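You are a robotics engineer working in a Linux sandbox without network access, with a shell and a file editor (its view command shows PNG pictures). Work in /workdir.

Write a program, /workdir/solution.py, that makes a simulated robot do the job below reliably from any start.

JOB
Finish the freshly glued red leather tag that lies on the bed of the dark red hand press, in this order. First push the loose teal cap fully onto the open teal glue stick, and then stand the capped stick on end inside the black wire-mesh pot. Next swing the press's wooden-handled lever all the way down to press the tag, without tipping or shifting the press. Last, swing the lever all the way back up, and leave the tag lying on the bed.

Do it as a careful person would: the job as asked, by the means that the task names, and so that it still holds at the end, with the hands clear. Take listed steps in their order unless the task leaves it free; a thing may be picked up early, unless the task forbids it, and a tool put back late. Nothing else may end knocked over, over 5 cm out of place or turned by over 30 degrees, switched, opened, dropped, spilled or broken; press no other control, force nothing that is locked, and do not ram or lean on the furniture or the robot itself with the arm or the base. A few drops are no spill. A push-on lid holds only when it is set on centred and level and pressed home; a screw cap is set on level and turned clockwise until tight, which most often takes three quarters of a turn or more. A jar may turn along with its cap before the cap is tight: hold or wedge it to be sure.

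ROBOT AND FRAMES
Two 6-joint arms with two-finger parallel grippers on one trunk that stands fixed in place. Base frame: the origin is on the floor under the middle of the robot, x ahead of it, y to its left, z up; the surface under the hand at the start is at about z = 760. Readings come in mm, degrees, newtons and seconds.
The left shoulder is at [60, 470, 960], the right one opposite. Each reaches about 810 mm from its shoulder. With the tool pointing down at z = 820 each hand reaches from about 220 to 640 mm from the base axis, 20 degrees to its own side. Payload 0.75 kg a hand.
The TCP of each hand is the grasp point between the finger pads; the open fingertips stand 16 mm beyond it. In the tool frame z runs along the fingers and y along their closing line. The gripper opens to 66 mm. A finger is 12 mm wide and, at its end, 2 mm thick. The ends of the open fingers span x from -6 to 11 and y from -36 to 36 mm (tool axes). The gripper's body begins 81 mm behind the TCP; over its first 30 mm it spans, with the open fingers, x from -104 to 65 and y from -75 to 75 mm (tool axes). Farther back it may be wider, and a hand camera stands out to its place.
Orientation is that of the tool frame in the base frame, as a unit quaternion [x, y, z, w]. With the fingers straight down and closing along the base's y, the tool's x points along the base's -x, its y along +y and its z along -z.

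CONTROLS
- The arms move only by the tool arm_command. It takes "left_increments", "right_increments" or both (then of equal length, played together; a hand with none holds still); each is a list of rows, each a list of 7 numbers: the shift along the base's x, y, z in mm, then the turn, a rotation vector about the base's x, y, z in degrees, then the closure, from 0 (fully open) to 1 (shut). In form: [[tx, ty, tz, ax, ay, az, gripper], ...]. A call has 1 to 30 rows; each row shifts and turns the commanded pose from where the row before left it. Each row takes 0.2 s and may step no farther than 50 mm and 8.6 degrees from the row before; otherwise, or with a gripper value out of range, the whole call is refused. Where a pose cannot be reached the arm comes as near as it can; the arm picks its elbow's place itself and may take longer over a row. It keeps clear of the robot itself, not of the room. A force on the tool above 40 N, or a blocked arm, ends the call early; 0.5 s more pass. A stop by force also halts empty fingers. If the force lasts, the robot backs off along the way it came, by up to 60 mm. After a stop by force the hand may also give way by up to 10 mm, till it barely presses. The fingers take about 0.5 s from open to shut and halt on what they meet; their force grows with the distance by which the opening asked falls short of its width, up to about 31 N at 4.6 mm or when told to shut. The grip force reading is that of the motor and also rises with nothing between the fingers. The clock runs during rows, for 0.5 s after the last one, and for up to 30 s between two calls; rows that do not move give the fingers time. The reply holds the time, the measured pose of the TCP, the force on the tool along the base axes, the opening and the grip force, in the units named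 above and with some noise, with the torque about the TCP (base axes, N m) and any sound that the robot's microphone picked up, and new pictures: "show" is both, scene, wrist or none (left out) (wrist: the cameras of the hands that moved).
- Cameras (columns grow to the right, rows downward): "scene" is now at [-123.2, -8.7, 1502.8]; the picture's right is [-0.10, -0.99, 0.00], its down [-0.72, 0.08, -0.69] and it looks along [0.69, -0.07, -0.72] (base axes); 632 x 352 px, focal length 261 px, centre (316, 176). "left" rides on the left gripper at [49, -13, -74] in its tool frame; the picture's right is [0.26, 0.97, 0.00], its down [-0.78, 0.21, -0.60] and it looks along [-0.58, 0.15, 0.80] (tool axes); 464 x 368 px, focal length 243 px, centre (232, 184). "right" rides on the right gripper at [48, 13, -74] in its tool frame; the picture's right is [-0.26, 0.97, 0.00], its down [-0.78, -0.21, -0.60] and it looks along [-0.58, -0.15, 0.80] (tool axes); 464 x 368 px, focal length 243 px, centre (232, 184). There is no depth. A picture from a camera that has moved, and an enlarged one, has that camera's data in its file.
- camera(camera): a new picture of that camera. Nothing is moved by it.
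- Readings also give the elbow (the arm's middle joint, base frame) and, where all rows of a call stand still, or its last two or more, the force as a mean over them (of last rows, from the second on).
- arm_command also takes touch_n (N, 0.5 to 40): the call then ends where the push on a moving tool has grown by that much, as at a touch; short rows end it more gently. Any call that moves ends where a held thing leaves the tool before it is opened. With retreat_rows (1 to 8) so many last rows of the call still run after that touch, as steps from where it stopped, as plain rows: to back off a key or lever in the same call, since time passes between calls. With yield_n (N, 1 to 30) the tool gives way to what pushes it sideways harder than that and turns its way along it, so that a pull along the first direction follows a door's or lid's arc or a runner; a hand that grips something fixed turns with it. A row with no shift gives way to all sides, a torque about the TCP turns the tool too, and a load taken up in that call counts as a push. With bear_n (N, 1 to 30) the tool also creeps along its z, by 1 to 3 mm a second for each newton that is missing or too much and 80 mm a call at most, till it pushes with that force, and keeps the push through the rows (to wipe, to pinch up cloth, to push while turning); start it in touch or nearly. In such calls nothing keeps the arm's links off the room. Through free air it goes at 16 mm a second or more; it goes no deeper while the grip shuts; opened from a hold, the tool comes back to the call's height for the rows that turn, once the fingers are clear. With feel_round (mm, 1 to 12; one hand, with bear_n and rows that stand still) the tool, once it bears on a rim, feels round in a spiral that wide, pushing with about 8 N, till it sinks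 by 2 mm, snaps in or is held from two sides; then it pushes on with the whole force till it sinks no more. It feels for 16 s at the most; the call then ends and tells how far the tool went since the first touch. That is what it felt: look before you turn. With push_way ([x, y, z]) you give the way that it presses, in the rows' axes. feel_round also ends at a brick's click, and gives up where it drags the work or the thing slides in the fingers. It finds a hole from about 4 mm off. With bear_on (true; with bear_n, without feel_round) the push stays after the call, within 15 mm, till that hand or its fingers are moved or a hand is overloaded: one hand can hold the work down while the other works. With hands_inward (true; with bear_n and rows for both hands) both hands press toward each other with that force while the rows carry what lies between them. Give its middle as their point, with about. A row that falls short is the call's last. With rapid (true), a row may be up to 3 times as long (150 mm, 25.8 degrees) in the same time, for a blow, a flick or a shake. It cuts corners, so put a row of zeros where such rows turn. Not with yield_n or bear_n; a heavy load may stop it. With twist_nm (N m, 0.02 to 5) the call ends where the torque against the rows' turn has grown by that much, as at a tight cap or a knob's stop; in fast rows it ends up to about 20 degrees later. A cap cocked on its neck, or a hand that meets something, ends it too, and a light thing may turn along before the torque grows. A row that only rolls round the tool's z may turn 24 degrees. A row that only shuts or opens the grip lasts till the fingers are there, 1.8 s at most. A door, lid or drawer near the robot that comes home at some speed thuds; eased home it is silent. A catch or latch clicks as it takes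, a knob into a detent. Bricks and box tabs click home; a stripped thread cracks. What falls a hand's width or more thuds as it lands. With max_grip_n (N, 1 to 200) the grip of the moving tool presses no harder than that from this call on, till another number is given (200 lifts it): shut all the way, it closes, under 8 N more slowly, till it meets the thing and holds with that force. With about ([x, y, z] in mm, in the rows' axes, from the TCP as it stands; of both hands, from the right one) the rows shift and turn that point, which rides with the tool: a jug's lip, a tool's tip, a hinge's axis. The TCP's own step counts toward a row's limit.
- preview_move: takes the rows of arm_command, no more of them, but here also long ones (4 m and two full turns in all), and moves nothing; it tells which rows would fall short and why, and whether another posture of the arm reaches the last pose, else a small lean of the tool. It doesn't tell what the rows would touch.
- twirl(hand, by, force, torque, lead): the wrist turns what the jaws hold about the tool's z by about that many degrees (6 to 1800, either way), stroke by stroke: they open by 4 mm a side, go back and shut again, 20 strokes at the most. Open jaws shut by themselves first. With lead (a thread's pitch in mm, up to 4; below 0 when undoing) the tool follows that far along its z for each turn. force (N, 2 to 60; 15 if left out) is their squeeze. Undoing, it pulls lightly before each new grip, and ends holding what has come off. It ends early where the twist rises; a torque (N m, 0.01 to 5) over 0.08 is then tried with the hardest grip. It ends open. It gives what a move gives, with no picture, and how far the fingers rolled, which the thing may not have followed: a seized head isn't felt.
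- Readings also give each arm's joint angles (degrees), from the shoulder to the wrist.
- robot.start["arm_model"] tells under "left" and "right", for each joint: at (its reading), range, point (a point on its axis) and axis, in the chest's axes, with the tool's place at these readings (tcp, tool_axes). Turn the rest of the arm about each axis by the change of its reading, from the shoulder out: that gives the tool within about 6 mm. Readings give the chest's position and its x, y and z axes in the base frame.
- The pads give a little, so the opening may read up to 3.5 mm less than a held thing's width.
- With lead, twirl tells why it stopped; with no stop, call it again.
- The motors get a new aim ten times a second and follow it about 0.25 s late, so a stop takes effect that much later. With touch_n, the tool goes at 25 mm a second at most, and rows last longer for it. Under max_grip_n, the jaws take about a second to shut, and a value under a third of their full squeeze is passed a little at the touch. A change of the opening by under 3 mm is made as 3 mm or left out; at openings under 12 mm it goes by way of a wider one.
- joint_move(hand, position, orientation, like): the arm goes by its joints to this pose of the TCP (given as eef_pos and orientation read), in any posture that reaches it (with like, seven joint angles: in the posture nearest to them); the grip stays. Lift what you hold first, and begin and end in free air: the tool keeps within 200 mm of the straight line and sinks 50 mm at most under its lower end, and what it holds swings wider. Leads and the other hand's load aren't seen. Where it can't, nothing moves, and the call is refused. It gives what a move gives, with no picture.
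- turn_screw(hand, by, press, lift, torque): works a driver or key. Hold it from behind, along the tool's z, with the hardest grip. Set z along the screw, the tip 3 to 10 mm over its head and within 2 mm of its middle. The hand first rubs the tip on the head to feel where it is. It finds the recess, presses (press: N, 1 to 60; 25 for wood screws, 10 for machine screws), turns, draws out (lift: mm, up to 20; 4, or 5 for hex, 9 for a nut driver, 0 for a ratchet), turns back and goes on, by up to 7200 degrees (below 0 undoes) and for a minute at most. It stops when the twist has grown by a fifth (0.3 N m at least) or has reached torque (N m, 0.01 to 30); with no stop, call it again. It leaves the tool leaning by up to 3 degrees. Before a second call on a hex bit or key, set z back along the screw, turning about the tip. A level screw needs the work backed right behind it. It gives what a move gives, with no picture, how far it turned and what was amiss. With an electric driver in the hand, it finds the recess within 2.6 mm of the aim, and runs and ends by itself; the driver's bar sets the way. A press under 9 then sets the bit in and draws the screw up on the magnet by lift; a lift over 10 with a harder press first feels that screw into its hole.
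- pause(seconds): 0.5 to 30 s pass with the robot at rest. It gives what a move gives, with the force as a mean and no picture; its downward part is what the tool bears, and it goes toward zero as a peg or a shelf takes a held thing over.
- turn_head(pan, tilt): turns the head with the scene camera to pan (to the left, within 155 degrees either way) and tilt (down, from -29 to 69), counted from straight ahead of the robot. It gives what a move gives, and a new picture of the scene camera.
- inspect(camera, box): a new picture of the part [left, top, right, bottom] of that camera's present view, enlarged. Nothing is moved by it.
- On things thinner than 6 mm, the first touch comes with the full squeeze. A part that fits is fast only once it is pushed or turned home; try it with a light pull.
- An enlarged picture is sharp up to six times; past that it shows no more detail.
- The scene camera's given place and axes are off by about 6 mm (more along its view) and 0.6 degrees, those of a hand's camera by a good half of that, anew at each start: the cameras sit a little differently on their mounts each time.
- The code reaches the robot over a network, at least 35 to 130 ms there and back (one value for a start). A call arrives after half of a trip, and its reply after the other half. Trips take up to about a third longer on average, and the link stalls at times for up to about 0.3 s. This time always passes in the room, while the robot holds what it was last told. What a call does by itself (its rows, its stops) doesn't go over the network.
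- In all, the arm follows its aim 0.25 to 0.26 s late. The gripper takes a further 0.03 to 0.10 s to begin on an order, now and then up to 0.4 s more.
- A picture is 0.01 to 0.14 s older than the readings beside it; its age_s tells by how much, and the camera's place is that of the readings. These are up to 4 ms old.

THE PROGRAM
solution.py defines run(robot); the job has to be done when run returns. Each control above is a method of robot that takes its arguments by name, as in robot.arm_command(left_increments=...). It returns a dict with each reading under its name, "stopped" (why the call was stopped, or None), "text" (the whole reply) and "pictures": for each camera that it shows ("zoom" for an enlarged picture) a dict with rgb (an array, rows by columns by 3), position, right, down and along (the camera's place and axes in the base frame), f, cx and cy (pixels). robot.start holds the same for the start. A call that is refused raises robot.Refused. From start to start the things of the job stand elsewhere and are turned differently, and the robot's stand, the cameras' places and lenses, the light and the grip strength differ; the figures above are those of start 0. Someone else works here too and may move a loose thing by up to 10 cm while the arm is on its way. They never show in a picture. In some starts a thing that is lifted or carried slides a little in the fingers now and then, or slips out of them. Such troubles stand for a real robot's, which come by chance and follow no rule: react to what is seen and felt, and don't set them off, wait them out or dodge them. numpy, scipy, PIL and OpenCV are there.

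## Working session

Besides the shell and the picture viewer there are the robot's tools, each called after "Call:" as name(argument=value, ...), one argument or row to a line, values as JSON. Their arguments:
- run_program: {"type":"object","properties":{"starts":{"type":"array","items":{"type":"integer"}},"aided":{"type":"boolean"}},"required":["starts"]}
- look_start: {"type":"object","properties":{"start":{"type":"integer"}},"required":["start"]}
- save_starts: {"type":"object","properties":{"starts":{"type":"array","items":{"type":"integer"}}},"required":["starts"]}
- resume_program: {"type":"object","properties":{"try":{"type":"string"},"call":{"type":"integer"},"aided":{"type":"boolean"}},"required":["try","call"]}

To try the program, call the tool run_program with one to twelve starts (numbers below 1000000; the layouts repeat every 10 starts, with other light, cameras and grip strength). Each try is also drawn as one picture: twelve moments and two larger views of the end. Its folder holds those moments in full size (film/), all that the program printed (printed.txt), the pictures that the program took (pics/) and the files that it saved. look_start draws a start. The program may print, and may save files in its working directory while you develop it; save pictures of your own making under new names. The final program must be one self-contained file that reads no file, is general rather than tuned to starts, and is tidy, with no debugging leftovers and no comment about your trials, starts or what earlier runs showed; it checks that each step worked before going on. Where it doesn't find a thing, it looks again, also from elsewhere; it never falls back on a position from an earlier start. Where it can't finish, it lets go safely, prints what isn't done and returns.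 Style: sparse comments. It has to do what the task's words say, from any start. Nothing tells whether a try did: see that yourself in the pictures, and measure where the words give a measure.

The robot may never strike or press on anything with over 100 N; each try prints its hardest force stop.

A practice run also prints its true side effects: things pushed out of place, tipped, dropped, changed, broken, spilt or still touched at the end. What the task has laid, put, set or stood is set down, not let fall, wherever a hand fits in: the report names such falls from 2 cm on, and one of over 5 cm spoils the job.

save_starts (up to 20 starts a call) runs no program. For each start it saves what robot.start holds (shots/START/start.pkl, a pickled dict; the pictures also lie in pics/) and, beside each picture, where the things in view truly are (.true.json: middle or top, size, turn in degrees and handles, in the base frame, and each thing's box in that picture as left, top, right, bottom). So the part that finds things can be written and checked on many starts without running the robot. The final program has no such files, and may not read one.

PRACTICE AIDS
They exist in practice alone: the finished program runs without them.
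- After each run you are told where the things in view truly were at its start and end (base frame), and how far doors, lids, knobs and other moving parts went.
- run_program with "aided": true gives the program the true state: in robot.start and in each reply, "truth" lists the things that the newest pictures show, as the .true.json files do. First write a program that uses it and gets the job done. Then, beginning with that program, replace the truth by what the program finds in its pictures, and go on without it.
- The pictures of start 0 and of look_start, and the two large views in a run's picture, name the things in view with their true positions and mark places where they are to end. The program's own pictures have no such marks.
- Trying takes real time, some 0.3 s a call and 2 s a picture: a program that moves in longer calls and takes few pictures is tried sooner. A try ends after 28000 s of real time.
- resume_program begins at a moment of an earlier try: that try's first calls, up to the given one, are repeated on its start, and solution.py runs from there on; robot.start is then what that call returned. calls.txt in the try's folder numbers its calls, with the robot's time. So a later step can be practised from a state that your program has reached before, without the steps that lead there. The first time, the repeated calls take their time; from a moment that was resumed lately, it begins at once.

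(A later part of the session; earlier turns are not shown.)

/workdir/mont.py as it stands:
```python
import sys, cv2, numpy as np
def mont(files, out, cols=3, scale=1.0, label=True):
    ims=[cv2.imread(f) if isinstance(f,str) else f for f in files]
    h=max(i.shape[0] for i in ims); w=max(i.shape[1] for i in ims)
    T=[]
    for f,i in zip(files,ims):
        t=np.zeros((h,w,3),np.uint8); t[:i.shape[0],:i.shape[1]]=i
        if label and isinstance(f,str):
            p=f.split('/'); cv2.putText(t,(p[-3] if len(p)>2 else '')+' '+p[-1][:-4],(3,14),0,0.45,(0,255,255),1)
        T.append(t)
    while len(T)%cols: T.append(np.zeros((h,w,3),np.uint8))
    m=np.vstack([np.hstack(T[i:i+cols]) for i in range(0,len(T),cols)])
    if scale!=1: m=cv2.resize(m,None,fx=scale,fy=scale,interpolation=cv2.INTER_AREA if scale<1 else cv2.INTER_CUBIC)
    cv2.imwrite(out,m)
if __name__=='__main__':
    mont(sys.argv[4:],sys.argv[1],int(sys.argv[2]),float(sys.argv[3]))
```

```bash
cd /workdir && cat src/e_job.py; cat build.py n.sh tl.py pic.py res.py
```

```text
# ---------------------------------------------------------------- the job

HEAD_LOOKS = [(0, 50, (260, 700), (-300, 300)), (-20, 48, (200, 800), (-520, 60)), (20, 48, (200, 800), (-60, 520))]
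HAND_LOOKS = [(330, 130, -10), (420, 30, -45), (400, 300, 0)]


class Job:
    def __init__(self, robot):
        self.robot = robot
        self.arms = [Arm(robot, 'left'), Arm(robot, 'right')]
        self.cap = self.stick = self.pot = self.press = self.shape = None
        self.taken_from = None
        self.seated = self.pressed = False

    # ------------------------------------------------------------ getting about

    def obstacles(self, *without):
        things = [(self.cap, RADIUS, CAP_HEIGHT), (self.stick, RADIUS, CAPPED.height), (self.pot, POT_RADIUS, POT_HEIGHT)]
        things = [thing for thing in things if thing[0] is not None and thing[0] not in without]
        return things + (press_cylinders(self.press) if self.press else [])

    def go(self, arm, p, r, without=()):
        arm.play(route(arm, p, r, self.obstacles(*without)), rest=1)

    def park(self, arm):
        p = np.array([260.0, 330.0 * arm.sign, 1100.0])
        arm.closure = 0.0
        if norm(arm.aim_p - p) > 1:
            self.go(arm, p, attitude(-20 * arm.sign, 0))

    def prepare(self):
        for arm in self.arms:
            if not arm.calibrate():
                self.park(arm)
                arm.calibrate()

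    # ------------------------------------------------------------ finding things

    def outlooks(self):
        """Pictures of the table, each with a way to enlarge a place: from the head, then from the hands."""
        for pan, tilt, (near, far), sides in HEAD_LOOKS:
            wide = View(self.robot.turn_head(pan=pan, tilt=tilt)['pictures']['scene'])

            def enlarge(points, margin):
                return View(self.robot.inspect(camera='scene', box=frame(wide, points, margin))['pictures']['zoom'])

            yield enlarge(np.array([[x, y, z] for x, z in ((near, TABLE), (far, TABLE + 140)) for y in sides]), 0), enlarge
        for arm in self.arms[::-1]:
            for x, y, heading in HAND_LOOKS:
                self.go(arm, np.array([x, y * arm.sign, TABLE + 290]), attitude(heading * arm.sign, 0))
                yield arm.look(), arm.zoom
            self.park(arm)

    def survey(self):
        for arm in self.arms:
            self.park(arm)
        press = pot = None
        found = {}
        for view, enlarge in self.outlooks():
            press = press or find_press(view, self.press)
            pot = pot or find_pot(view)
            for merit, shape, body in teal_things(view, enlarge):
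                if merit > found.get(shape is CAP, (0.6,))[0]:
                    found[shape is CAP] = merit, shape, body
            if pot and False not in found and self.seated:
                inside = stick_in(enlarge(pot.point(45), 70), pot)
                found.update({False: (1, CAPPED, inside)} if inside else {})
            self.press, self.pot = press or self.press, pot or self.pot
            _, _, self.cap = found.get(True, (0, None, None))
            _, self.shape, self.stick = found.get(False, (0, None, None))
            if self.shape is CAPPED:
                self.cap = None
            note('survey', self.shape and self.shape.name, *[b and b.base for b in (self.cap, self.stick, pot)], press and press.origin)
            if press and pot and (self.shape is CAPPED or self.stick and self.cap):
                return
        raise Trouble('not all things of the job are in sight')

    def track(self, arm, shape, guess, span=10):
        view = arm.zoom([guess.base, guess.point(shape.height)], 14 + span / 2)
        body = fit_freely(view if shape is arm.holding else arm.past_load(view), shape.parts, guess, span)
        note('track', shape.name, body.base, np.degrees(body.axis[:2]), np.array(body.shares))
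        return body

    def sight(self, arm, shape, guess):
        """Find a teal thing with the hand's camera, also if it has been moved."""
        view = arm.past_load(arm.look())
        guess = Body(guess.base, arm.plumb) if guess.upright() else guess
        found = []
        for blob in teal_blobs(view, view.scale(guess.point(shape.middle))):
            body, misfit = fit_blob(view, shape, blob, guess)
            shift = body.base - guess.base
            note('blob', shift, misfit)
            if norm(shift) < 135 and abs(shift[2]) < 35 and misfit < 2:
                found.append((misfit + abs(shift[2]) / 20, body, 10))
        for _, body, span in sorted(found, key=lambda f: f[0])[:2] + [(0, guess, 24)]:
            body = self.track(arm, shape, body, span)
            if body.score > 0.62 and angle(body.axis, guess.axis) < 12:
                arm.plumb = body.axis if body.upright() else arm.plumb
                return body
        raise Trouble(f'the {shape.name} is not where it was seen')

    def follow(self, arm, shape, guess):
        body = self.track(arm, shape, guess)
        if body.score > 0.55 and norm(body.base - guess.base) < 12 and angle(body.axis, guess.axis) < 8:
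            return body
        return self.sight(arm, shape, guess)

    def follow_pot(self, arm, guess, span):
        def sure(pot):
            sides, rim, foot = pot.shares
            return rim > 0.75 or pot.score > 0.75 and min(sides, foot) > 0.6

        view = arm.past_load(arm.look())
        pot = fit_body(view, POT, guess, span, 3.0, 0.03 if span > 10 else 0.3)
        if not sure(pot) and span > 10:
            moved = find_pot(view)
            pot = fit_body(view, POT, Body(moved.base, guess.axis), 16, 3.0, 0.03) if moved else pot
        note('follow pot', pot.base, np.degrees(pot.axis[:2]), np.array(pot.shares))
        if not sure(pot):
            raise Trouble('the pot is not where it was seen')
        return pot

    # ------------------------------------------------------------ taking and setting down

    def grasp(self, arm, shape, body, heading, tilt):
        """Shut the fingers on a standing thing."""
        aside = heading - arm.bearing(body.base)
        arm.closure = 0.25
        r = attitude(heading, tilt)
        self.go(arm, body.point(shape.grip) - r @ (TIP + [0, 0, 110 if shape is CAP else 70]), r, [body])
        expected, body = body, self.sight(arm, shape, body)
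        for back in (50, 20, 0, 0, 0, 0):
            if norm((body.base - expected.base)[:2]) > 40:
                raise Trouble(f'the {shape.name} has been moved')
            r = swing(UP, body.axis) @ attitude(arm.bearing(body.base) + aside, tilt)
            arm.settle(body.point(shape.grip) - r @ (TIP + [0, 0, back]), r, 1.0 + back / 15, 4)
            body = self.follow(arm, shape, body)
            miss = arm.r.T @ (body.point(shape.grip) - arm.tip())
            note('grasp', back, miss)
            if back == 0 and np.all(np.abs(miss) < [2, 2.5, 2.5]):
                break
        else:
            raise Trouble(f'the fingers did not get round the {shape.name}')
        held, arm.plumb = arm.in_hand(body), body.axis
        arm.grip(0)
        note('gap', arm.gap)
        if not 16.5 < arm.gap < 22:
            raise Trouble(f'the {shape.name} is not between the fingers')
        arm.holding, arm.held, self.taken_from = shape, held, (arm.p, arm.r)

    def lift(self, arm):
        arm.steer(arm.p + 35 * arm.plumb, arm.r)
        self.feel(arm)

    def feel(self, arm):
        """Look anew how the thing lies in the fingers."""
        shape = arm.holding
        if arm.gap > 12:
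            body = self.track(arm, shape, arm.in_room(arm.held), 6)
            if body.score > 0.4:
                arm.held = arm.in_hand(body)
                return
        raise Trouble(f'the {shape.name} has slipped')

    def set_down(self, arm, depth, gap):
        """Lower the held thing by up to depth till it stands, let go and rise."""
        if not arm.advance(-arm.plumb, depth):
            raise Trouble(f'the {arm.holding.name} found nothing to stand on')
        self.let_go(arm, gap)

    def let_go(self, arm, gap):
        r, start = arm.r, arm.p
        arm.grip(gap)
        arm.play([], rest=2)
        arm.holding = arm.held = None
        for rise in (6, 14, 30, 55):
            arm.settle(start + rise * arm.plumb, r, 3, 1)

    def recover(self):
        """Put back what a hand still holds, and clear both hands."""
        for arm in self.arms:
            if arm.holding and arm.gap > 12:
                if self.taken_from:
                    p, r = self.taken_from
                    arm.steer(arm.p + max(TABLE + POT_HEIGHT + 20 - arm.in_room(arm.held).base[2], 0) * UP, arm.r)
                    self.go(arm, p + 40 * UP, r)
                    arm.settle(p + 15 * UP, r, 2, 3)
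                    arm.advance(-arm.plumb, 35)
                self.let_go(arm, 45)
            arm.holding = arm.held = None
            if arm.p[2] < TABLE + 200:
                arm.steer(arm.p + 60 * UP, arm.r)

    # ------------------------------------------------------------ the cap

    def cap_stick(self):
        def tips(stick):
            return [stick.point(66), stick.point(115)]

        def pose(height):
            r = attitude(arm.bearing(stick.base) + aside, tilt)
            r = swing(r @ arm.held.axis, stick.axis) @ r
            return stick.point(height) - r @ arm.held.base, r

        if self.cap is None or not (self.cap.upright() and self.stick.upright()):
            raise Trouble('TODO posture')
        places = [([self.cap.point(6), self.cap.point(70)], 50), (tips(self.stick), 20)]
        _, arm, tilt, headings = choose_hold(self.arms, places, self.obstacles(self.cap, self.stick))
        note('hold', arm.side, tilt, headings)
        self.grasp(arm, CAP, self.cap, headings[0], tilt)
        self.cap = None
        self.lift(arm)
        for _ in range(3):
            stick = self.stick
            cost, heading = best_heading(arm, tilt, tips(stick), 20, self.obstacles(stick))
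            if cost > 80:
                raise Trouble('the stick is out of reach with this grip')
            aside = heading - arm.bearing(stick.base)
            p, r = pose(115)
            self.go(arm, p + 5 * level(heading) - 25 * arm.sign * r[:, 1], r)
            self.feel(arm)
            self.stick = self.sight(arm, OPEN, stick)
            if norm((self.stick.base - stick.base)[:2]) < 40:
                break
        stick = self.stick
        arm.settle(*pose(97), 3, 3, arm.held.base)
        self.feel(arm)
        stick = self.follow(arm, OPEN, stick)
        height, off = 97, 0
        for _ in range(24):
            if off < 1.2 and 75 < height < 81:
                arm.settle(*pose(69.5), 0.7, 1, arm.held.base)
            else:
                arm.settle(*pose(82 if height > 90 else 78), 0.9, 3, arm.held.base)
            self.stick = stick
            height, off = self.cap_on(arm)
            stick = self.stick
            if height < 72.3 and off < 2.5:
                return self.push_home(arm)
        raise Trouble('the cap did not come in line with the stick')

    def cap_on(self, arm):
        """How high on the stick the held cap's rim is, and how far off its axis."""
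        view = arm.zoom([self.stick.base, self.stick.point(100)], 12)
        cap = fit_freely(view, CAP.parts, arm.in_room(arm.held), 3)
        if arm.gap < 12 or cap.score < 0.5:
            raise Trouble('the cap has slipped')
        arm.held = arm.in_hand(cap)
        stick = fit_freely(arm.past_load(view), BAND + KNOB, self.stick, 6)
        if stick.score < 0.75:
            stick = max(stick, fit_freely(view, BAND + KNOB, Body(cap.point(-62), cap.axis), 8), key=lambda body: body.score)
        height = (cap.base - stick.base) @ stick.axis
        note('rel', height, (cap.base - stick.point(height))[:2], angle(cap.axis, stick.axis), stick.score, cap.score, np.degrees(stick.axis[:2]), arm.force[2])
        if stick.score < 0.5:
            raise Trouble('the stick is not under the cap')
        self.stick = stick
        return height, norm(cap.base - stick.point(height))

    def push_home(self, arm):
        """With the cap round the glue, feel for the stick's neck and push till the cap snaps on."""
        self.taken_from = None
        bias, heard = arm.bias, len(arm.sounds)
        for force in (11, 12, 14, 16, 18, 22, 26):
            arm.play([], rest=3, may_stop=True, bear_n=force, feel_round=2.5, push_way=(-arm.plumb).tolist())
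            arm.relax(bias)
            self.seated = 'snap' in arm.sounds[heard:]
            height, _ = self.cap_on(arm)
            note('push', force, arm.sounds[heard:])
            upright = Body(self.stick.base, arm.plumb)
            if angle(self.stick.axis, arm.plumb) > 2.5:
                arm.settle(upright.point(height) - arm.r @ arm.held.base, arm.r, 1.5, 2, arm.held.base)
            if height < SEAT + 2.5 and (self.seated or force > 25):
                self.seated = True
                return self.let_go(arm, 45)
        raise Trouble('the cap does not go on')

    # ------------------------------------------------------------ the pot

    def in_pot(self):
        return self.shape is CAPPED and self.stick and self.stick.upright() and norm((self.stick.base - self.pot.base)[:2]) < POT_RADIUS

    def viewpoint(self, arm, pot, p, r):
        """A pose near this one from which the hand's camera sees the pot past the fingers and their load."""
        def merit(spot):
            view = arm.foresee(spot, r)
            view.hide(spot + arm.held.hull(RADIUS + 2, CAPPED.height) @ r.T)
            around = [round_outline(view, POT, pot.base + 15 * level(a), UP)[0] for a in range(0, 360, 90)]
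            room = min(clearance(arm, spot, r, 20, self.obstacles()), 30, REACH + 30 - arm.stretch(spot, r))
            return view.visible(np.vstack(around)).mean() + room / 20 - norm(spot - p) / 1000

        ahead = unit(np.cross(r[:, 1], UP))
        return max((p - back * ahead + side * r[:, 1] for back in range(0, 200, 40) for side in (-110, -70, 70, 110)), key=merit), r

    def stand_in_pot(self):
        def tips(arm, pot):
            return [pot.point(height) + 15 * level(arm.bearing(pot.base)) for height in (76, 185)]

        def pose(height):
            heading = arm.bearing(pot.base) + aside
            r = attitude(heading, tilt)
            r = swing(r @ arm.held.axis, pot.axis) @ r
            beyond = min(0.55 * tilt, 19) * np.interp(height, (35, 90), (1, 0.3))
            return pot.point(height) + beyond * level(heading) - r @ arm.held.base, r

        places = [([self.stick.point(72), self.stick.point(130)], 50)]
        options = [choose_hold([arm], places + [(tips(arm, self.pot), 28)], self.obstacles(self.stick, self.pot)) for arm in self.arms]
        _, arm, tilt, headings = min(options, key=lambda option: option[0])
        note('hold', arm.side, tilt, headings)
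        self.grasp(arm, CAPPED, self.stick, headings[0], tilt)
        self.stick = None
        self.lift(arm)
        for _ in range(3):
            pot = Body(self.pot.base, arm.plumb)
            cost, heading = best_heading(arm, tilt, tips(arm, pot), 28, self.obstacles(self.pot))
            if cost > 80:
                raise Trouble('the pot is out of reach with this grip')
            aside = heading - arm.bearing(pot.base)
            self.go(arm, *self.viewpoint(arm, pot, *pose(POT_HEIGHT + 25)))
            self.feel(arm)
            self.pot = self.follow_pot(arm, pot, 25)
            if norm((self.pot.base - pot.base)[:2]) < 40:
                break
        pot = self.pot
        self.go(arm, *pose(POT_HEIGHT + 30))
        for height, span in ((POT_HEIGHT + 15, 14), (70, 10), (35, 6), (POT_FLOOR + 12, 4)):
            self.feel(arm)
            self.pot = pot = self.follow_pot(arm, pot, span)
            arm.settle(*pose(height), 2, 4, arm.held.point(70))
        self.set_down(arm, 25, 28)

    # ------------------------------------------------------------ the lever

    def work_lever(self):
        press = self.press

        def pose(rise, off=0, back=0):
            r = press.axes @ attitude(0, 12)
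            return press.on_lever(PUSH[0], PUSH[1] + off, rise) - r @ (GROOVE + [0, 0, back]), r

        def reached():
            d = press.axes.T @ (arm.p + arm.r @ GROOVE - press.point(PIVOT))
            return np.degrees(np.arctan2(d[2], -d[0]) - np.arctan2(PUSH[1], PUSH[0]))

        def sweep(start, end):
            for _ in range(3):
                rises = np.linspace(start, end, int(abs(end - start) / 2) + 2)[1:]
                if arm.play([(p + lead, r) for p, _ in map(pose, rises)], rest=2, may_stop=True):
                    break
                start = reached()
            note('lever', end, reached(), arm.gap, arm.force)
            return reached()

        arm = min(self.arms, key=lambda arm: max(arm.stretch(*pose(rise)) for rise in (0, LEVER_UP)))
        self.go(arm, *pose(LEVER_UP, -50, 110))
        press = fit_press(arm.look(), press, 25)
        if press.score < 0.4:
            raise Trouble('the press is not where it was seen')
        arm.settle(*pose(LEVER_UP, -10, 60), 2, 3, GROOVE)
        press = fit_press(arm.look(), press, 10)
        if press.score < 0.3:
            raise Trouble('the press is not where it was seen')
        arm.closure = 1 - GROOVE_GAP / OPENING
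        arm.settle(*pose(LEVER_UP, 12, 50), 3, 2, GROOVE)
        arm.settle(*pose(LEVER_UP, 8), 1.5, 4, GROOVE)
        r = arm.aim_r
        lead = press.axes[:, 1] * (press.axes[:, 1] @ (arm.aim_p - pose(LEVER_UP, 8)[0]))
        stops = (LEVER_UP + 3, 30, 10, 2, -2, -5, -8)
        rises = [sweep(start, end) for start, end in zip(stops, stops[1:])]
        if abs(rises[-1]) > 4 or rises[-3] - rises[-1] > 3:
            arm.move(arm.aim_p - 70 * press.axes[:, 0] + 30 * UP)
            raise Trouble('the lever did not come to its lower stop')
        stops = (-8, -3, 2, 7, 30, LEVER_UP + 8)
        for start, end in zip(stops, stops[1:]):
            sweep(start, end)
        arm.move(arm.aim_p - 80 * arm.r[:, 2])
        self.pressed = True

    # ------------------------------------------------------------ the order of the steps

    def left_to_do(self):
        steps = [(self.cap_stick, 'the cap is not on the glue stick', self.shape is CAPPED and self.seated),
                 (self.stand_in_pot, 'the glue stick does not stand in the pot', self.in_pot()),
                 (self.work_lever, 'the lever has not been swung down and up', self.pressed and self.press.rise > LEVER_UP - 6)]
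        while steps and steps[0][2]:
            steps.pop(0)
        return steps


def run(robot):
    job = Job(robot)
    job.prepare()
    for _ in range(7):
        try:
            job.survey()
            if not job.left_to_do():
                print('Done: the stick is capped and stands in the pot, and the tag is pressed.')
                return
            job.left_to_do()[0][0]()
        except (Trouble, robot.Refused) as trouble:
            print(f'Trying again: {trouble}.')
            try:
                job.recover()
            except (Trouble, robot.Refused):
                pass
    print('Not done: ' + '; '.join(text for _, text, _ in job.left_to_do()) + '.')
import glob,re,sys
src=''.join(open(f).read() for f in sorted(glob.glob('/workdir/src/*.py')))
open('/workdir/core.py','w').write(src)
final=re.sub(r'def note\(\*args\):\n    pass\n\n\n','',src)
final=re.sub(r'(?m)^ *note\(.*\)\n','',final)
assert 'note(' not in final
compile(final,'final','exec')
open('/workdir/final.py','w').write(final)
if sys.argv[1:]==['final']: open('/workdir/solution.py','w').write(final)
if sys.argv[1:]==['dev']: open('/workdir/solution.py','w').write("import sys; sys.path.insert(0,'/workdir')\nfrom wrap import *\ndbg.quiet={'settle'}\nrun=wrap(core.run)\n")
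print(len(final.splitlines()),'lines')
#!/bin/bash
# n.sh RUN pattern
for d in /workdir/runs/$1*; do echo "== $(basename $d)"; grep -E "$2" $d/notes.txt | cut -c1-${3:-140}; done
import sys,pickle,glob
# tl.py RUN names... : print changes of the true places
for d in sorted(glob.glob('/workdir/runs/'+sys.argv[1]+'*')):
    log=pickle.load(open(d+'/log.pkl','rb')); last={}; print('==',d.split('/')[-1])
    for i,(n,kw,r) in enumerate(log):
        for t in r.get('truth',[]):
            if t['name'] in sys.argv[2:]:
                v=(t['centre'],t.get('tilt'),t.get('now'))
                if last.get(t['name'])!=v: print(i,t['name'],[int(x) for x in v[0]],v[1] if v[2] is None else v[2],end=' | '); last[t['name']]=v
    print()
import sys,pickle,cv2
from mont import mont
# pic.py cols scale run:call ...
ims=[];logs={}
for a in sys.argv[3:]:
    run,c=a.split(':'); 
    if run not in logs: logs[run]=pickle.load(open(f'/workdir/runs/{run}/log.pkl','rb'))
    c=int(c)
    while not logs[run][c][2].get('pictures'): c+=1
    im=list(logs[run][c][2]['pictures'].values())[0]['rgb'][:,:,::-1].copy(); cv2.putText(im,f'{run}:{c}',(3,14),0,0.5,(0,255,255)); ims.append(im)
mont(ims,'/workdir/v/a.png',int(sys.argv[1]),float(sys.argv[2]))
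from rep import *
def resume(robot,run,call):
    """Job with the calibration and commanded poses of an earlier run at this call"""
    log=pickle.load(open(f'/workdir/runs/{run}/log.pkl','rb'))
    class RB: start=log[0][2]
    j=Job(RB); j.robot=robot
    ms=[l for l in open(f'/workdir/runs/{run}/notes.txt') if ' mount ' in l]
    for A,m in zip(j.arms,ms):
        sh=np.array(re.search(r'mount \[(.*)\]',m).group(1).split(),float)
        A.camera_shift=MOUNT*[1,-A.sign,1]+sh[:3]-A.mount_p; A.camera_turn=turn(sh[3:]/100); A.robot=robot
        for n,kw,r in log[1:call+1]:
            if A.side+'_eef_pos' in r: A.read(r)
            for row in kw.get(A.side+'_increments',[]):
                A.aim_p=A.aim_p+row[:3]; A.aim_r=turn(np.radians(row[3:6]))@A.aim_r; A.closure=row[6]
            if A.side+'_increments' in kw and r['stopped']: A.rebase()
        A.bias=A.inverse(A.aim_p,A.aim_r)-A.inverse(A.p,A.r)
    return j
```

```bash
cd /workdir && ls runs | tail -8; ./n.sh 026 'Trying|Done|Not done|push|in pot|stopped|survey|hold' 130 | uniq | grep -A60 -E 'start(30|38|39|32)' | head -150
```

```text
026_start30
026_start32
026_start34
026_start36
026_start38
026_start39
026_start41
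026_start45
== 026_start30
[8] survey open stick [ 438.22 -136.02  760.  ] [476.46 -50.83 760.  ] [577.79 -15.75 760.  ] [558.46 112.23 760.  ]
[8] hold right 12 [41.43536879818575, 45.179369806871904]
[74] stopped stopped in row 3 (right hand): it sank and bears again, or is held from two sides; the commanded pose is now the meas
[76] push 11 ['snap']
[86] survey capped stick None [485.09 -43.41 760.  ] [577.8  -15.73 760.  ] [558.52 112.28 760.  ]
[86] hold right 40 [45.09450300788136, 41.25411796604093]
Trying again: the pot is not where it was seen.
[132] survey capped stick None [486.05 -44.52 760.  ] [577.86 -15.7  760.  ] [558.54 112.3  760.  ]
[132] hold right 40 [44.954889751871924, 41.252427959942295]
Trying again: the pot is not where it was seen.
[175] survey capped stick None [485.09 -45.57 760.  ] [577.84 -15.71 760.  ] [558.54 112.28 760.  ]
[175] hold right 40 [34.94865390609706, 41.252867961948574]
Trying again: the pot is not where it was seen.
[219] survey capped stick None [485.09 -45.21 760.  ] [577.87 -15.7  760.  ] [558.58 112.29 760.  ]
[219] hold right 40 [34.973013490833914, 41.25185082640159]
Trying again: the pot is not where it was seen.
[265] survey capped stick None [485.09 -44.49 760.  ] [577.85 -15.72 760.  ] [558.54 112.29 760.  ]
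[265] hold right 40 [35.02167092704161, 41.25185442687953]
Trying again: the pot is not where it was seen.
[314] survey capped stick None [487.05 -43.43 760.  ] [577.87 -15.73 760.  ] [558.55 112.3  760.  ]
[314] hold right 40 [44.961431432417896, 41.24991548720133]
Trying again: the pot is not where it was seen.
Not done: the glue stick does not stand in the pot; the lever has not been swung down and up.
== 026_start32
[8] survey open stick [ 429.07 -150.18  760.  ] [475.26 -98.99 760.  ] [564.34 -23.01 760.  ] [549.16  99.34 760.  ]
[8] hold right 12 [40.893660743178586, 41.76425777434734]
Trying again: the cap did not come in line with the stick.
[131] survey open stick [ 428.17 -147.98  760.  ] [475.26 -98.99 760.  ] [564.36 -23.   760.  ] [549.15  99.38 760.  ]
[131] hold right 12 [41.15801882092105, 41.76425777434734]
[212] stopped stopped in row 3 (right hand): it sank and bears again, or is held from two sides; the commanded pose is now the mea
[214] push 11 ['snap']
[224] survey capped stick None [479.82 -97.8  760.  ] [564.33 -22.99 760.  ] [549.13  99.34 760.  ]
[224] hold right 35 [41.544724300318734, 41.539440349328835]
[283] in pot [576.61  -9.56 764.25] 0.76 [0.55 1.   0.21 1.   1.   1.   0.78]
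[283] survey capped stick None [576.61  -9.56 764.25] [564.36 -23.05 760.  ] [549.23  99.32 760.  ]
[313] in pot [577.06  -9.63 763.81] 0.74 [0.53 1.   0.21 0.88 1.   1.   0.78]
[313] survey capped stick None [577.06  -9.63 763.81] [564.37 -23.04 760.  ] [549.21  99.35 760.  ]
Done: the stick is capped and stands in the pot, and the tag is pressed.
== 026_start34
[8] survey open stick [ 450.63 -188.61  760.  ] [388.79 -94.88 760.  ] [530.57 -80.34 760.  ] [572.46  66.06 760.  ]
[8] hold right 12 [35.773482429827425, 48.774644277804654]
[45] stopped stopped in row 3 (right hand): it sank and bears again, or is held from two sides; the commanded pose is now the meas
[47] push 11 []
[48] stopped stopped in row 3 (right hand): it sank and bears again, or is held from two sides; the commanded pose is now the meas
[50] push 12 ['snap']
[62] survey capped stick None [411.38 -80.7  760.  ] [530.57 -80.32 760.  ] [572.49  66.13 760.  ]
[62] hold right 24 [47.93915928149058, 39.634230183005315]
[124] in pot [530.12 -71.43 778.29] 0.83 [0.57 1.   0.71 1.   1.   1.   0.89]
[124] survey capped stick None [530.12 -71.43 778.29] [530.7  -80.28 760.  ] [572.47  66.14 760.  ]
[153] in pot [530.49 -71.47 777.89] 0.84 [0.6  1.   0.71 1.   1.   1.   0.89]
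[153] survey capped stick None [530.49 -71.47 777.89] [530.69 -80.27 760.  ] [572.47  66.18 760.  ]
Done: the stick is capped and stands in the pot, and the tag is pressed.
== 026_start36
[8] survey open stick [418.39 -91.74 760.  ] [343.06  59.67 760.  ] [494.91   8.23 760.  ] [537.84 157.35 760.  ]
[8] hold right 12 [46.544370158464304, 61.87547645434243]
[46] stopped stopped in row 3 (right hand): it sank and bears again, or is held from two sides; the commanded pose is now the meas
[48] push 11 ['snap']
[60] survey capped stick None [349.69  52.71 760.  ] [494.9    8.23 760.  ] [537.85 157.34 760.  ]
[60] hold left 30 [-55.215121104009135, -46.70387698231533]
[118] in pot [507.77  -7.4  767.02] 0.84 [0.68 1.   0.86 1.   1.   1.   0.61]
[118] survey capped stick None [507.77  -7.4  767.02] [494.93   8.16 760.  ] [537.83 157.36 760.  ]
[146] in pot [508.19  -7.4  766.52] 0.85 [0.68 1.   0.86 1.   1.   1.   0.67]
[146] survey capped stick None [508.19  -7.4  766.52] [494.93   8.16 760.  ] [537.81 157.36 760.  ]
Done: the stick is capped and stands in the pot, and the tag is pressed.
== 026_start38
[8] survey open stick [ 432.84 -158.61  760.  ] [ 354.69 -120.53  760.  ] [458.03 -54.21 760.  ] [556.76  90.86 760.  ]
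[8] hold right 12 [39.85146538475468, 49.84320827497668]
[45] stopped stopped in row 3 (right hand): it sank and bears again, or is held from two sides; the commanded pose is now the meas
[47] push 11 []
[52] push 12 []
[57] push 14 ['snap', 'pop']
[69] survey capped stick None [ 377.72 -101.05  760.  ] [458.09 -54.18 760.  ] [556.81  90.87 760.  ]
[69] hold right 12 [49.24967803703897, 46.23385430613806]
Trying again: the capped stick has slipped.
[108] in pot [445.04 -27.07 765.54] 0.1 [0.   0.   0.   0.62 0.   0.   0.5 ]
[108] survey None None None [458.06 -54.17 760.  ] [556.8   90.84 760.  ]
[115] in pot [467.39 -28.61 765.36] 0.14 [0.   0.   0.   0.5  0.   0.   0.83]
[115] survey None [ 907.61 -270.76  770.  ] None [458.06 -54.17 760.  ] [556.8   90.84 760.  ]
[120] in pot [460.69 -37.17 765.03] 0.14 [0.   0.   0.   0.5  0.   0.   0.83]
[120] survey None [ 907.61 -270.76  770.  ] None [458.06 -54.17 760.  ] [556.8   90.84 760.  ]
[124] survey open stick [ 907.61 -270.76  770.  ] [362.53 -91.49 760.  ] [458.06 -54.17 760.  ] [556.8   90.84 760.  ]
Trying again: TODO posture.
[129] in pot [432.6  -40.93 764.28] 0.09 [0.   0.   0.   0.38 0.   0.   0.5 ]
[129] survey None None None [458.12 -54.33 760.  ] [556.73  90.72 760.  ]
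[135] in pot [463.62 -28.59 762.93] 0.1 [0.  0.  0.  0.5 0.  0.  0.5]
[135] survey None [ 907.08 -270.39  770.  ] None [458.12 -54.33 760.  ] [556.73  90.72 760.  ]
[140] in pot [457.54 -38.67 763.9 ] 0.09 [0.   0.   0.   0.5  0.   0.   0.44]
[140] survey None [ 907.08 -270.39  770.  ] None [458.12 -54.33 760.  ] [556.73  90.72 760.  ]
[144] survey open stick [ 907.08 -270.39  770.  ] [362.59 -91.47 760.  ] [458.12 -54.33 760.  ] [556.73  90.72 760.  ]
Trying again: TODO posture.
[149] in pot [432.1  -44.58 764.12] 0.14 [0.   0.   0.   0.62 0.   0.   0.78]
[149] survey None None None [458.09 -54.23 760.  ] [556.77  90.77 760.  ]
[156] in pot [465.98 -26.57 764.47] 0.11 [0.   0.   0.   0.38 0.   0.   0.67]
[156] survey None [ 907.15 -270.08  770.  ] None [458.09 -54.23 760.  ] [556.77  90.77 760.  ]
[161] in pot [443.78 -25.52 766.32] 0.14 [0.   0.   0.   0.75 0.   0.   0.72]
[161] survey None [ 907.15 -270.08  770.  ] None [458.09 -54.23 760.  ] [556.77  90.77 760.  ]
[165] survey open stick [ 907.15 -270.08  770.  ] [362.69 -92.05 760.  ] [458.09 -54.23 760.  ] [556.77  90.77 760.  ]
Trying again: TODO posture.
[170] in pot [453.61 -47.17 764.2 ] 0.1 [0.   0.   0.   0.5  0.   0.   0.56]
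[170] survey None None None [457.89 -54.19 760.  ] [556.61  90.7  760.  ]
[177] in pot [471.56 -26.4  764.52] 0.11 [0.   0.   0.   0.5  0.   0.   0.61]
[177] survey None [ 907.02 -270.34  770.  ] None [457.89 -54.19 760.  ] [556.61  90.7  760.  ]
[182] in pot [471.02 -26.04 764.73] 0.12 [0.   0.   0.   0.5  0.   0.   0.67]
[182] survey None [ 907.02 -270.34  770.  ] None [457.89 -54.19 760.  ] [556.61  90.7  760.  ]
[186] survey open stick [ 907.02 -270.34  770.  ] [362.74 -91.56 760.  ] [457.89 -54.19 760.  ] [556.61  90.7  760.  ]
Trying again: TODO posture.
[191] in pot [460.31 -32.78 762.98] 0.11 [0.   0.   0.   0.5  0.   0.   0.61]
[191] survey None None None [458.06 -54.34 760.  ] [556.69  90.69 760.  ]
[198] in pot [469.81 -26.7  759.71] 0.1 [0.   0.   0.   0.38 0.   0.   0.61]
[198] survey None [ 926.64 -270.32  770.  ] None [458.06 -54.34 760.  ] [556.69  90.69 760.  ]
[203] in pot [448.8  -34.63 765.21] 0.11 [0.   0.   0.   0.5  0.   0.   0.61]
[203] survey None [ 926.64 -270.32  770.  ] None [458.06 -54.34 760.  ] [556.69  90.69 760.  ]
[207] survey open stick [ 926.64 -270.32  770.  ] [362.56 -91.37 760.  ] [458.06 -54.34 760.  ] [556.69  90.69 760.  ]
Trying again: TODO posture.
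Not done: the cap is not on the glue stick; the glue stick does not stand in the pot; the lever has not been swung down and up.
== 026_start39
[8] survey open stick [ 433.11 -150.98  760.  ] [417.76 -35.42 760.  ] [583.68 -31.41 760.  ] [550.2  101.19 760.  ]
[8] hold right 12 [40.524558614459664, 50.52877236624595]
[105] stopped stopped in row 3 (right hand): it sank and bears again, or is held from two sides; the commanded pose is now the mea
[107] push 11 ['snap']
[117] survey capped stick None [427.34 -27.83 760.  ] [583.72 -31.4  760.  ] [550.17 101.17 760.  ]
[117] hold right 40 [40.271861332880945, 39.94087750581689]
Trying again: the pot is not where it was seen.
[159] survey capped stick None [427.72 -28.13 760.  ] [583.74 -31.42 760.  ] [550.17 101.14 760.  ]
[159] hold right 40 [40.22446468718994, 39.93814972665249]
Trying again: the pot is not where it was seen.
[205] survey capped stick None [428.46 -26.12 760.  ] [583.71 -31.41 760.  ] [550.11 101.14 760.  ]
[205] hold right 40 [40.295748797598506, 39.94070311238147]
Trying again: the pot is not where it was seen.
[254] survey capped stick None [430.66 -22.7  760.  ] [583.71 -31.4  760.  ] [550.12 101.16 760.  ]
[254] hold right 40 [40.34344121889597, 39.94119979486862]
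Trying again: the pot is not where it was seen.
[301] survey capped stick None [432.92 -23.31 760.  ] [583.72 -31.44 760.  ] [550.12 101.15 760.  ]
[301] hold right 40 [40.13438960260867, 39.93806497382341]
Trying again: the pot is not where it was seen.
[354] survey capped stick None [434.42 -23.33 760.  ] [583.73 -31.4  760.  ] [550.13 101.13 760.  ]
[354] hold right 40 [40.01967168201692, 39.9405872297367]
Not done: the glue stick does not stand in the pot; the lever has not been swung down and up.
== 026_start41
[8] survey open stick [ 433.05 -162.19  760.  ] [339.58 -21.38 760.  ] [528.  -81.2 760. ] [556.23  87.22 760.  ]
[8] hold right 12 [39.51011687844882, 58.05380206563676]
[44] stopped stopped in row 3 (right hand): it sank and bears again, or is held from two sides; the commanded pose is now the meas
[46] push 11 ['snap']
[58] survey capped stick None [339.37 -26.48 760.  ] [528.01 -81.19 760.  ] [556.2   87.21 760.  ]
[58] hold right 24 [57.77810189584741, 39.705267158385674]
[117] in pot [535.58 -73.51 765.25] 0.79 [0.62 1.   0.21 1.   1.   1.   0.89]
[117] survey capped stick None [535.58 -73.51 765.25] [528.05 -81.2  760.  ] [556.18  87.23 760.  ]
[146] in pot [536.   -73.56 764.71] 0.79 [0.62 1.   0.21 1.   1.   1.   0.83]
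[146] survey capped stick None [536.   -73.56 764.71] [528.03 -81.2  760.  ] [556.16  87.22 760.  ]
```

```bash
cd /workdir && grep -E 'follow pot|pot |route|Trying' runs/026_start30/notes.txt | cut -c1-150 | sed -n 1,22p; ls runs/026_start30/dbg | sed -n '1,400p' | awk -F_c '{print $2}' | uniq | tr '\n' ' ' | cut -c1-600; echo; sed -n '/^\[4[0-9]\]/,/^\[100\]/p' runs/026_start38/notes.txt | grep -vE 'advance|identify|press|blob' | cut -c1-170 | head -50; python3 tl.py 026_start38 'glue cap' 'glue stick' | cut -c1-2500
```

```text
[2] route 0 None 100.0
[3] route 0 None 100.0
[6] pot [577.76 -15.62 760.03] [1. 1. 1.]
[8] route 0 None 100.56
[27] route 0 0 32.21
[82] route 0 None 60.09
[85] pot [577.75 -15.64 760.06] [1.   1.   0.75]
[86] route 0 None 92.87
[103] route 0 None 51.01
[106] pot [567.25 -48.13 750.81] [0.95 1.   0.93]
[106] follow pot [566.58 -48.01 750.88] [2.87 2.22] [0.95 1.   0.93]
[106] route 0 None 26.18
[109] pot [579.3  149.76 759.11] [0.   0.33 0.  ]
[109] follow pot [562.91 -38.39 753.33] [2.87 2.22] [0.   0.33 0.  ]
Trying again: the pot is not where it was seen.
[110] route 0 0 33.48
[128] route 0 None 109.07
[131] pot [578.27 -15.57 759.62] [1.   1.   0.81]
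[132] route 0 None 93.01
[146] route 0 None 51.98
[149] pot [568.02 -48.24 750.98] [0.95 1.   0.81]
[149] follow pot [566.95 -47.99 751.02] [2.88 2.06] [0.95 1.   0.94]
006.png 007.png 008.png 011.png 014.png 018.png 022.png 024.png 027.png 029.png 031.png 035.png 036.png 040.png 044.png 048.png 052.png 054.png 056.png 060.png 064.png 068.png 071.png 073.png 076.png 085.png 086.png 089.png 091.png 093.png 098.png 100.png 103.png 105.png 106.png 108.png 109.png 131.png 132.png 135.png 137.png 139.png 141.png 143.png 146.png 148.png 149.png 151.png 152.png 174.png 175.png 178.png 180.png 182.png 185.png 188.png 191.png 193.png 194.png 196.png 197.png 218.png 219.png 222.png 225.png 227.png 231.png 234.png 237.png 239.png 240.png 242.png 243.png 264.png 265.png 

[42] rel 80.07 [-0.05 -0.69] 0.19 0.89 0.77 [ 1.05 -1.25] 2.9
[44] rel 70.24 [-1.61 -0.62] 1.41 0.92 0.77 [ 0.65 -1.31] 1.7
[45] stopped stopped in row 3 (right hand): it sank and bears again, or is held from two sides; the commanded pose is now the measured one
[47] rel 64.15 [-0.32 -0.29] 2.7 0.92 0.75 [1.95 1.21] 1.6
[47] push 11 []
[52] rel 60.21 [0.37 0.32] 9.76 0.9 0.76 [3.72 4.12] 18.8
[52] push 12 []
[57] rel 60.02 [-0.18 -0.45] 9.6 0.97 0.77 [2.04 3.18] 19.4
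[57] push 14 ['snap', 'pop']
[65] route 0 None 70.36
[68] pot [450.1  -53.62 769.37] [1.   1.   0.81]
[69] survey capped stick None [ 377.72 -101.05  760.  ] [458.09 -54.18 760.  ] [556.81  90.87 760.  ]
[69] hold right 12 [49.24967803703897, 46.23385430613806]
[69] route 0 None 73.34
[72] track capped stick [374.77 -91.72 755.93] [ 1.37 -0.9 ] [0.82 1.   0.   1.   1.   0.94 0.94]
[74] track capped stick [374.21 -90.53 755.73] [ 1.47 -1.27] [0.85 1.   0.   1.   1.   0.89 0.94]
[74] grasp 50 [-4.33 -0.07 51.45]
[78] track capped stick [375.77 -91.48 755.31] [ 1.43 -1.17] [0.85 1.   0.   1.   1.   0.94 1.  ]
[78] grasp 20 [-1.9  -2.1  20.56]
[83] track capped stick [376.79 -92.19 755.36] [ 1.45 -1.12] [0.88 1.   0.   1.   0.96 1.   1.  ]
[83] grasp 0 [-1.72 -1.08 -0.4 ]
[84] gap 18.7
[86] track capped stick [381.58 -93.91 787.58] [-0.62 -2.66] [0.05 0.   0.   0.12 0.   1.   0.79]
Trying again: the capped stick has slipped.
[87] route 0 None 36.05
[103] route 0 None 148.88
[106] pot [449.98 -53.57 769.48] [1.   1.   0.81]
[108] in pot [445.04 -27.07 765.54] 0.1 [0.   0.   0.   0.62 0.   0.   0.5 ]
[108] survey None None None [458.06 -54.17 760.  ] [556.8   90.84 760.  ]
[115] in pot [467.39 -28.61 765.36] 0.14 [0.   0.   0.   0.5  0.   0.   0.83]
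[115] survey None [ 907.61 -270.76  770.  ] None [458.06 -54.17 760.  ] [556.8   90.84 760.  ]
[120] in pot [460.69 -37.17 765.03] 0.14 [0.   0.   0.   0.5  0.   0.   0.83]
[120] survey None [ 907.61 -270.76  770.  ] None [458.06 -54.17 760.  ] [556.8   90.84 760.  ]
[120] route 0 None 202.72
[124] survey open stick [ 907.61 -270.76  770.  ] [362.53 -91.49 760.  ] [458.06 -54.17 760.  ] [556.8   90.84 760.  ]
Trying again: TODO posture.
[124] route 0 None 196.02
[127] pot [449.92 -53.75 769.56] [1.   1.   0.88]
[129] in pot [432.6  -40.93 764.28] 0.09 [0.   0.   0.   0.38 0.   0.   0.5 ]
[129] survey None None None [458.12 -54.33 760.  ] [556.73  90.72 760.  ]
[135] in pot [463.62 -28.59 762.93] 0.1 [0.  0.  0.  0.5 0.  0.  0.5]
[135] survey None [ 907.08 -270.39  770.  ] None [458.12 -54.33 760.  ] [556.73  90.72 760.  ]
[140] in pot [457.54 -38.67 763.9 ] 0.09 [0.   0.   0.   0.5  0.   0.   0.44]
[140] survey None [ 907.08 -270.39  770.  ] None [458.12 -54.33 760.  ] [556.73  90.72 760.  ]
[140] route 0 None 202.73
[144] survey open stick [ 907.08 -270.39  770.  ] [362.59 -91.47 760.  ] [458.12 -54.33 760.  ] [556.73  90.72 760.  ]
Trying again: TODO posture.
[144] route 0 None 196.03
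[147] pot [449.63 -53.46 769.94] [1.   1.   0.88]
[149] in pot [432.1  -44.58 764.12] 0.14 [0.   0.   0.   0.62 0.   0.   0.78]
== 026_start38
0 glue stick [353, -113, 797] 0 | 0 glue cap [430, -150, 770] 0 | 23 glue cap [432, -153, 772] 2 | 24 glue cap [428, -156, 799] 2 | 26 glue cap [333, -105, 880] 1 | 27 glue cap [333, -106, 880] 1 | 30 glue cap [350, -110, 868] 1 | 31 glue cap [352, -116, 865] 1 | 32 glue cap [351, -112, 867] 1 | 34 glue cap [351, -111, 867] 1 | 35 glue cap [352, -113, 853] 0 | 36 glue cap [352, -112, 850] 1 | 37 glue cap [351, -114, 852] 1 | 39 glue cap [351, -113, 850] 1 | 40 glue cap [352, -113, 850] 1 | 41 glue cap [353, -114, 850] 1 | 43 glue cap [351, -113, 840] 0 | 45 glue stick [354, -110, 797] 3 | 45 glue cap [354, -109, 830] 1 | 46 glue stick [357, -107, 797] 2 | 46 glue cap [357, -106, 834] 2 | 47 glue stick [357, -107, 797] 3 | 48 glue stick [357, -108, 797] 0 | 48 glue cap [356, -108, 832] 2 | 49 glue stick [356, -109, 797] 0 | 49 glue cap [356, -109, 831] 2 | 50 glue stick [362, -102, 797] 3 | 50 glue cap [363, -101, 830] 4 | 51 glue stick [370, -95, 797] 6 | 51 glue cap [371, -93, 830] 5 | 53 glue stick [369, -97, 797] 2 | 53 glue cap [369, -96, 830] 4 | 54 glue stick [369, -97, 797] 1 | 54 glue cap [369, -97, 830] 4 | 55 glue stick [368, -99, 797] 4 | 55 glue cap [366, -100, 830] 4 | 56 glue stick [374, -92, 797] 4 | 56 glue cap [374, -91, 830] 7 | 58 glue stick [374, -92, 797] 1 | 58 glue cap [374, -92, 830] 7 | 59 glue stick [374, -93, 797] 1 | 59 glue cap [373, -94, 830] 7 | 60 glue stick [376, -95, 797] 4 | 60 glue cap [378, -97, 831] 4 | 61 glue stick [374, -93, 797] 0 | 61 glue cap [374, -93, 830] 0 | 84 glue stick [375, -95, 797] 2 | 84 glue cap [376, -96, 831] 1 | 85 glue stick [375, -95, 797] 0 | 85 glue cap [375, -99, 866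] 1 | 87 glue cap [371, -104, 955] 1 | 88 glue cap [378, -94, 850] 5 | 89 glue cap [374, -99, 846] 1 | 90 glue cap [377, -95, 848] 1 | 92 glue cap [378, -94, 846] 1 | 93 glue cap [378, -93, 844] 1 | 94 glue stick [376, -94, 797] 1 | 94 glue cap [379, -92, 844] 1 | 95 glue stick [376, -94, 797] 2 | 95 glue cap [380, -91, 844] 2 | 96 glue stick [376, -94, 797] 1 | 97 glue stick [375, -95, 797] 0 | 97 glue cap [406, -104, 770] 90 | 98 glue cap [405, -104, 770] 90 | 
```

```bash
cd /workdir && ls runs/026_start30/dbg | grep -E 'c10[5-9]'; python3 mont.py v/a.png 3 1.0 $(ls runs/026_start30/dbg/*c10[6-9].png | head -6); grep -E '^\[10[3-9]\]' runs/026_start30/notes.txt | cut -c1-150
```

```text
063_c105.png
064_c105.png
065_c105.png
066_c105.png
067_c105.png
068_c106.png
069_c106.png
070_c106.png
071_c108.png
072_c108.png
073_c108.png
074_c108.png
075_c108.png
076_c109.png
077_c109.png
[103] track capped stick [474.76 -60.08 780.54] [3.1 2.2] [1.   1.   0.93 0.   0.88 0.31 0.71]
[103] route 0 None 51.01
[105] track capped stick [426.94  -8.78 863.16] [3.26 3.34] [0.97 1.   0.79 0.   0.88 0.   0.79]
[106] pot [567.25 -48.13 750.81] [0.95 1.   0.93]
[106] follow pot [566.58 -48.01 750.88] [2.87 2.22] [0.95 1.   0.93]
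[106] route 0 None 26.18
[108] track capped stick [578.98 -36.8  880.88] [2.91 2.17] [1.   1.   0.86 0.   0.78 0.12 0.64]
[109] pot [579.3  149.76 759.11] [0.   0.33 0.  ]
[109] follow pot [562.91 -38.39 753.33] [2.87 2.22] [0.   0.33 0.  ]
```

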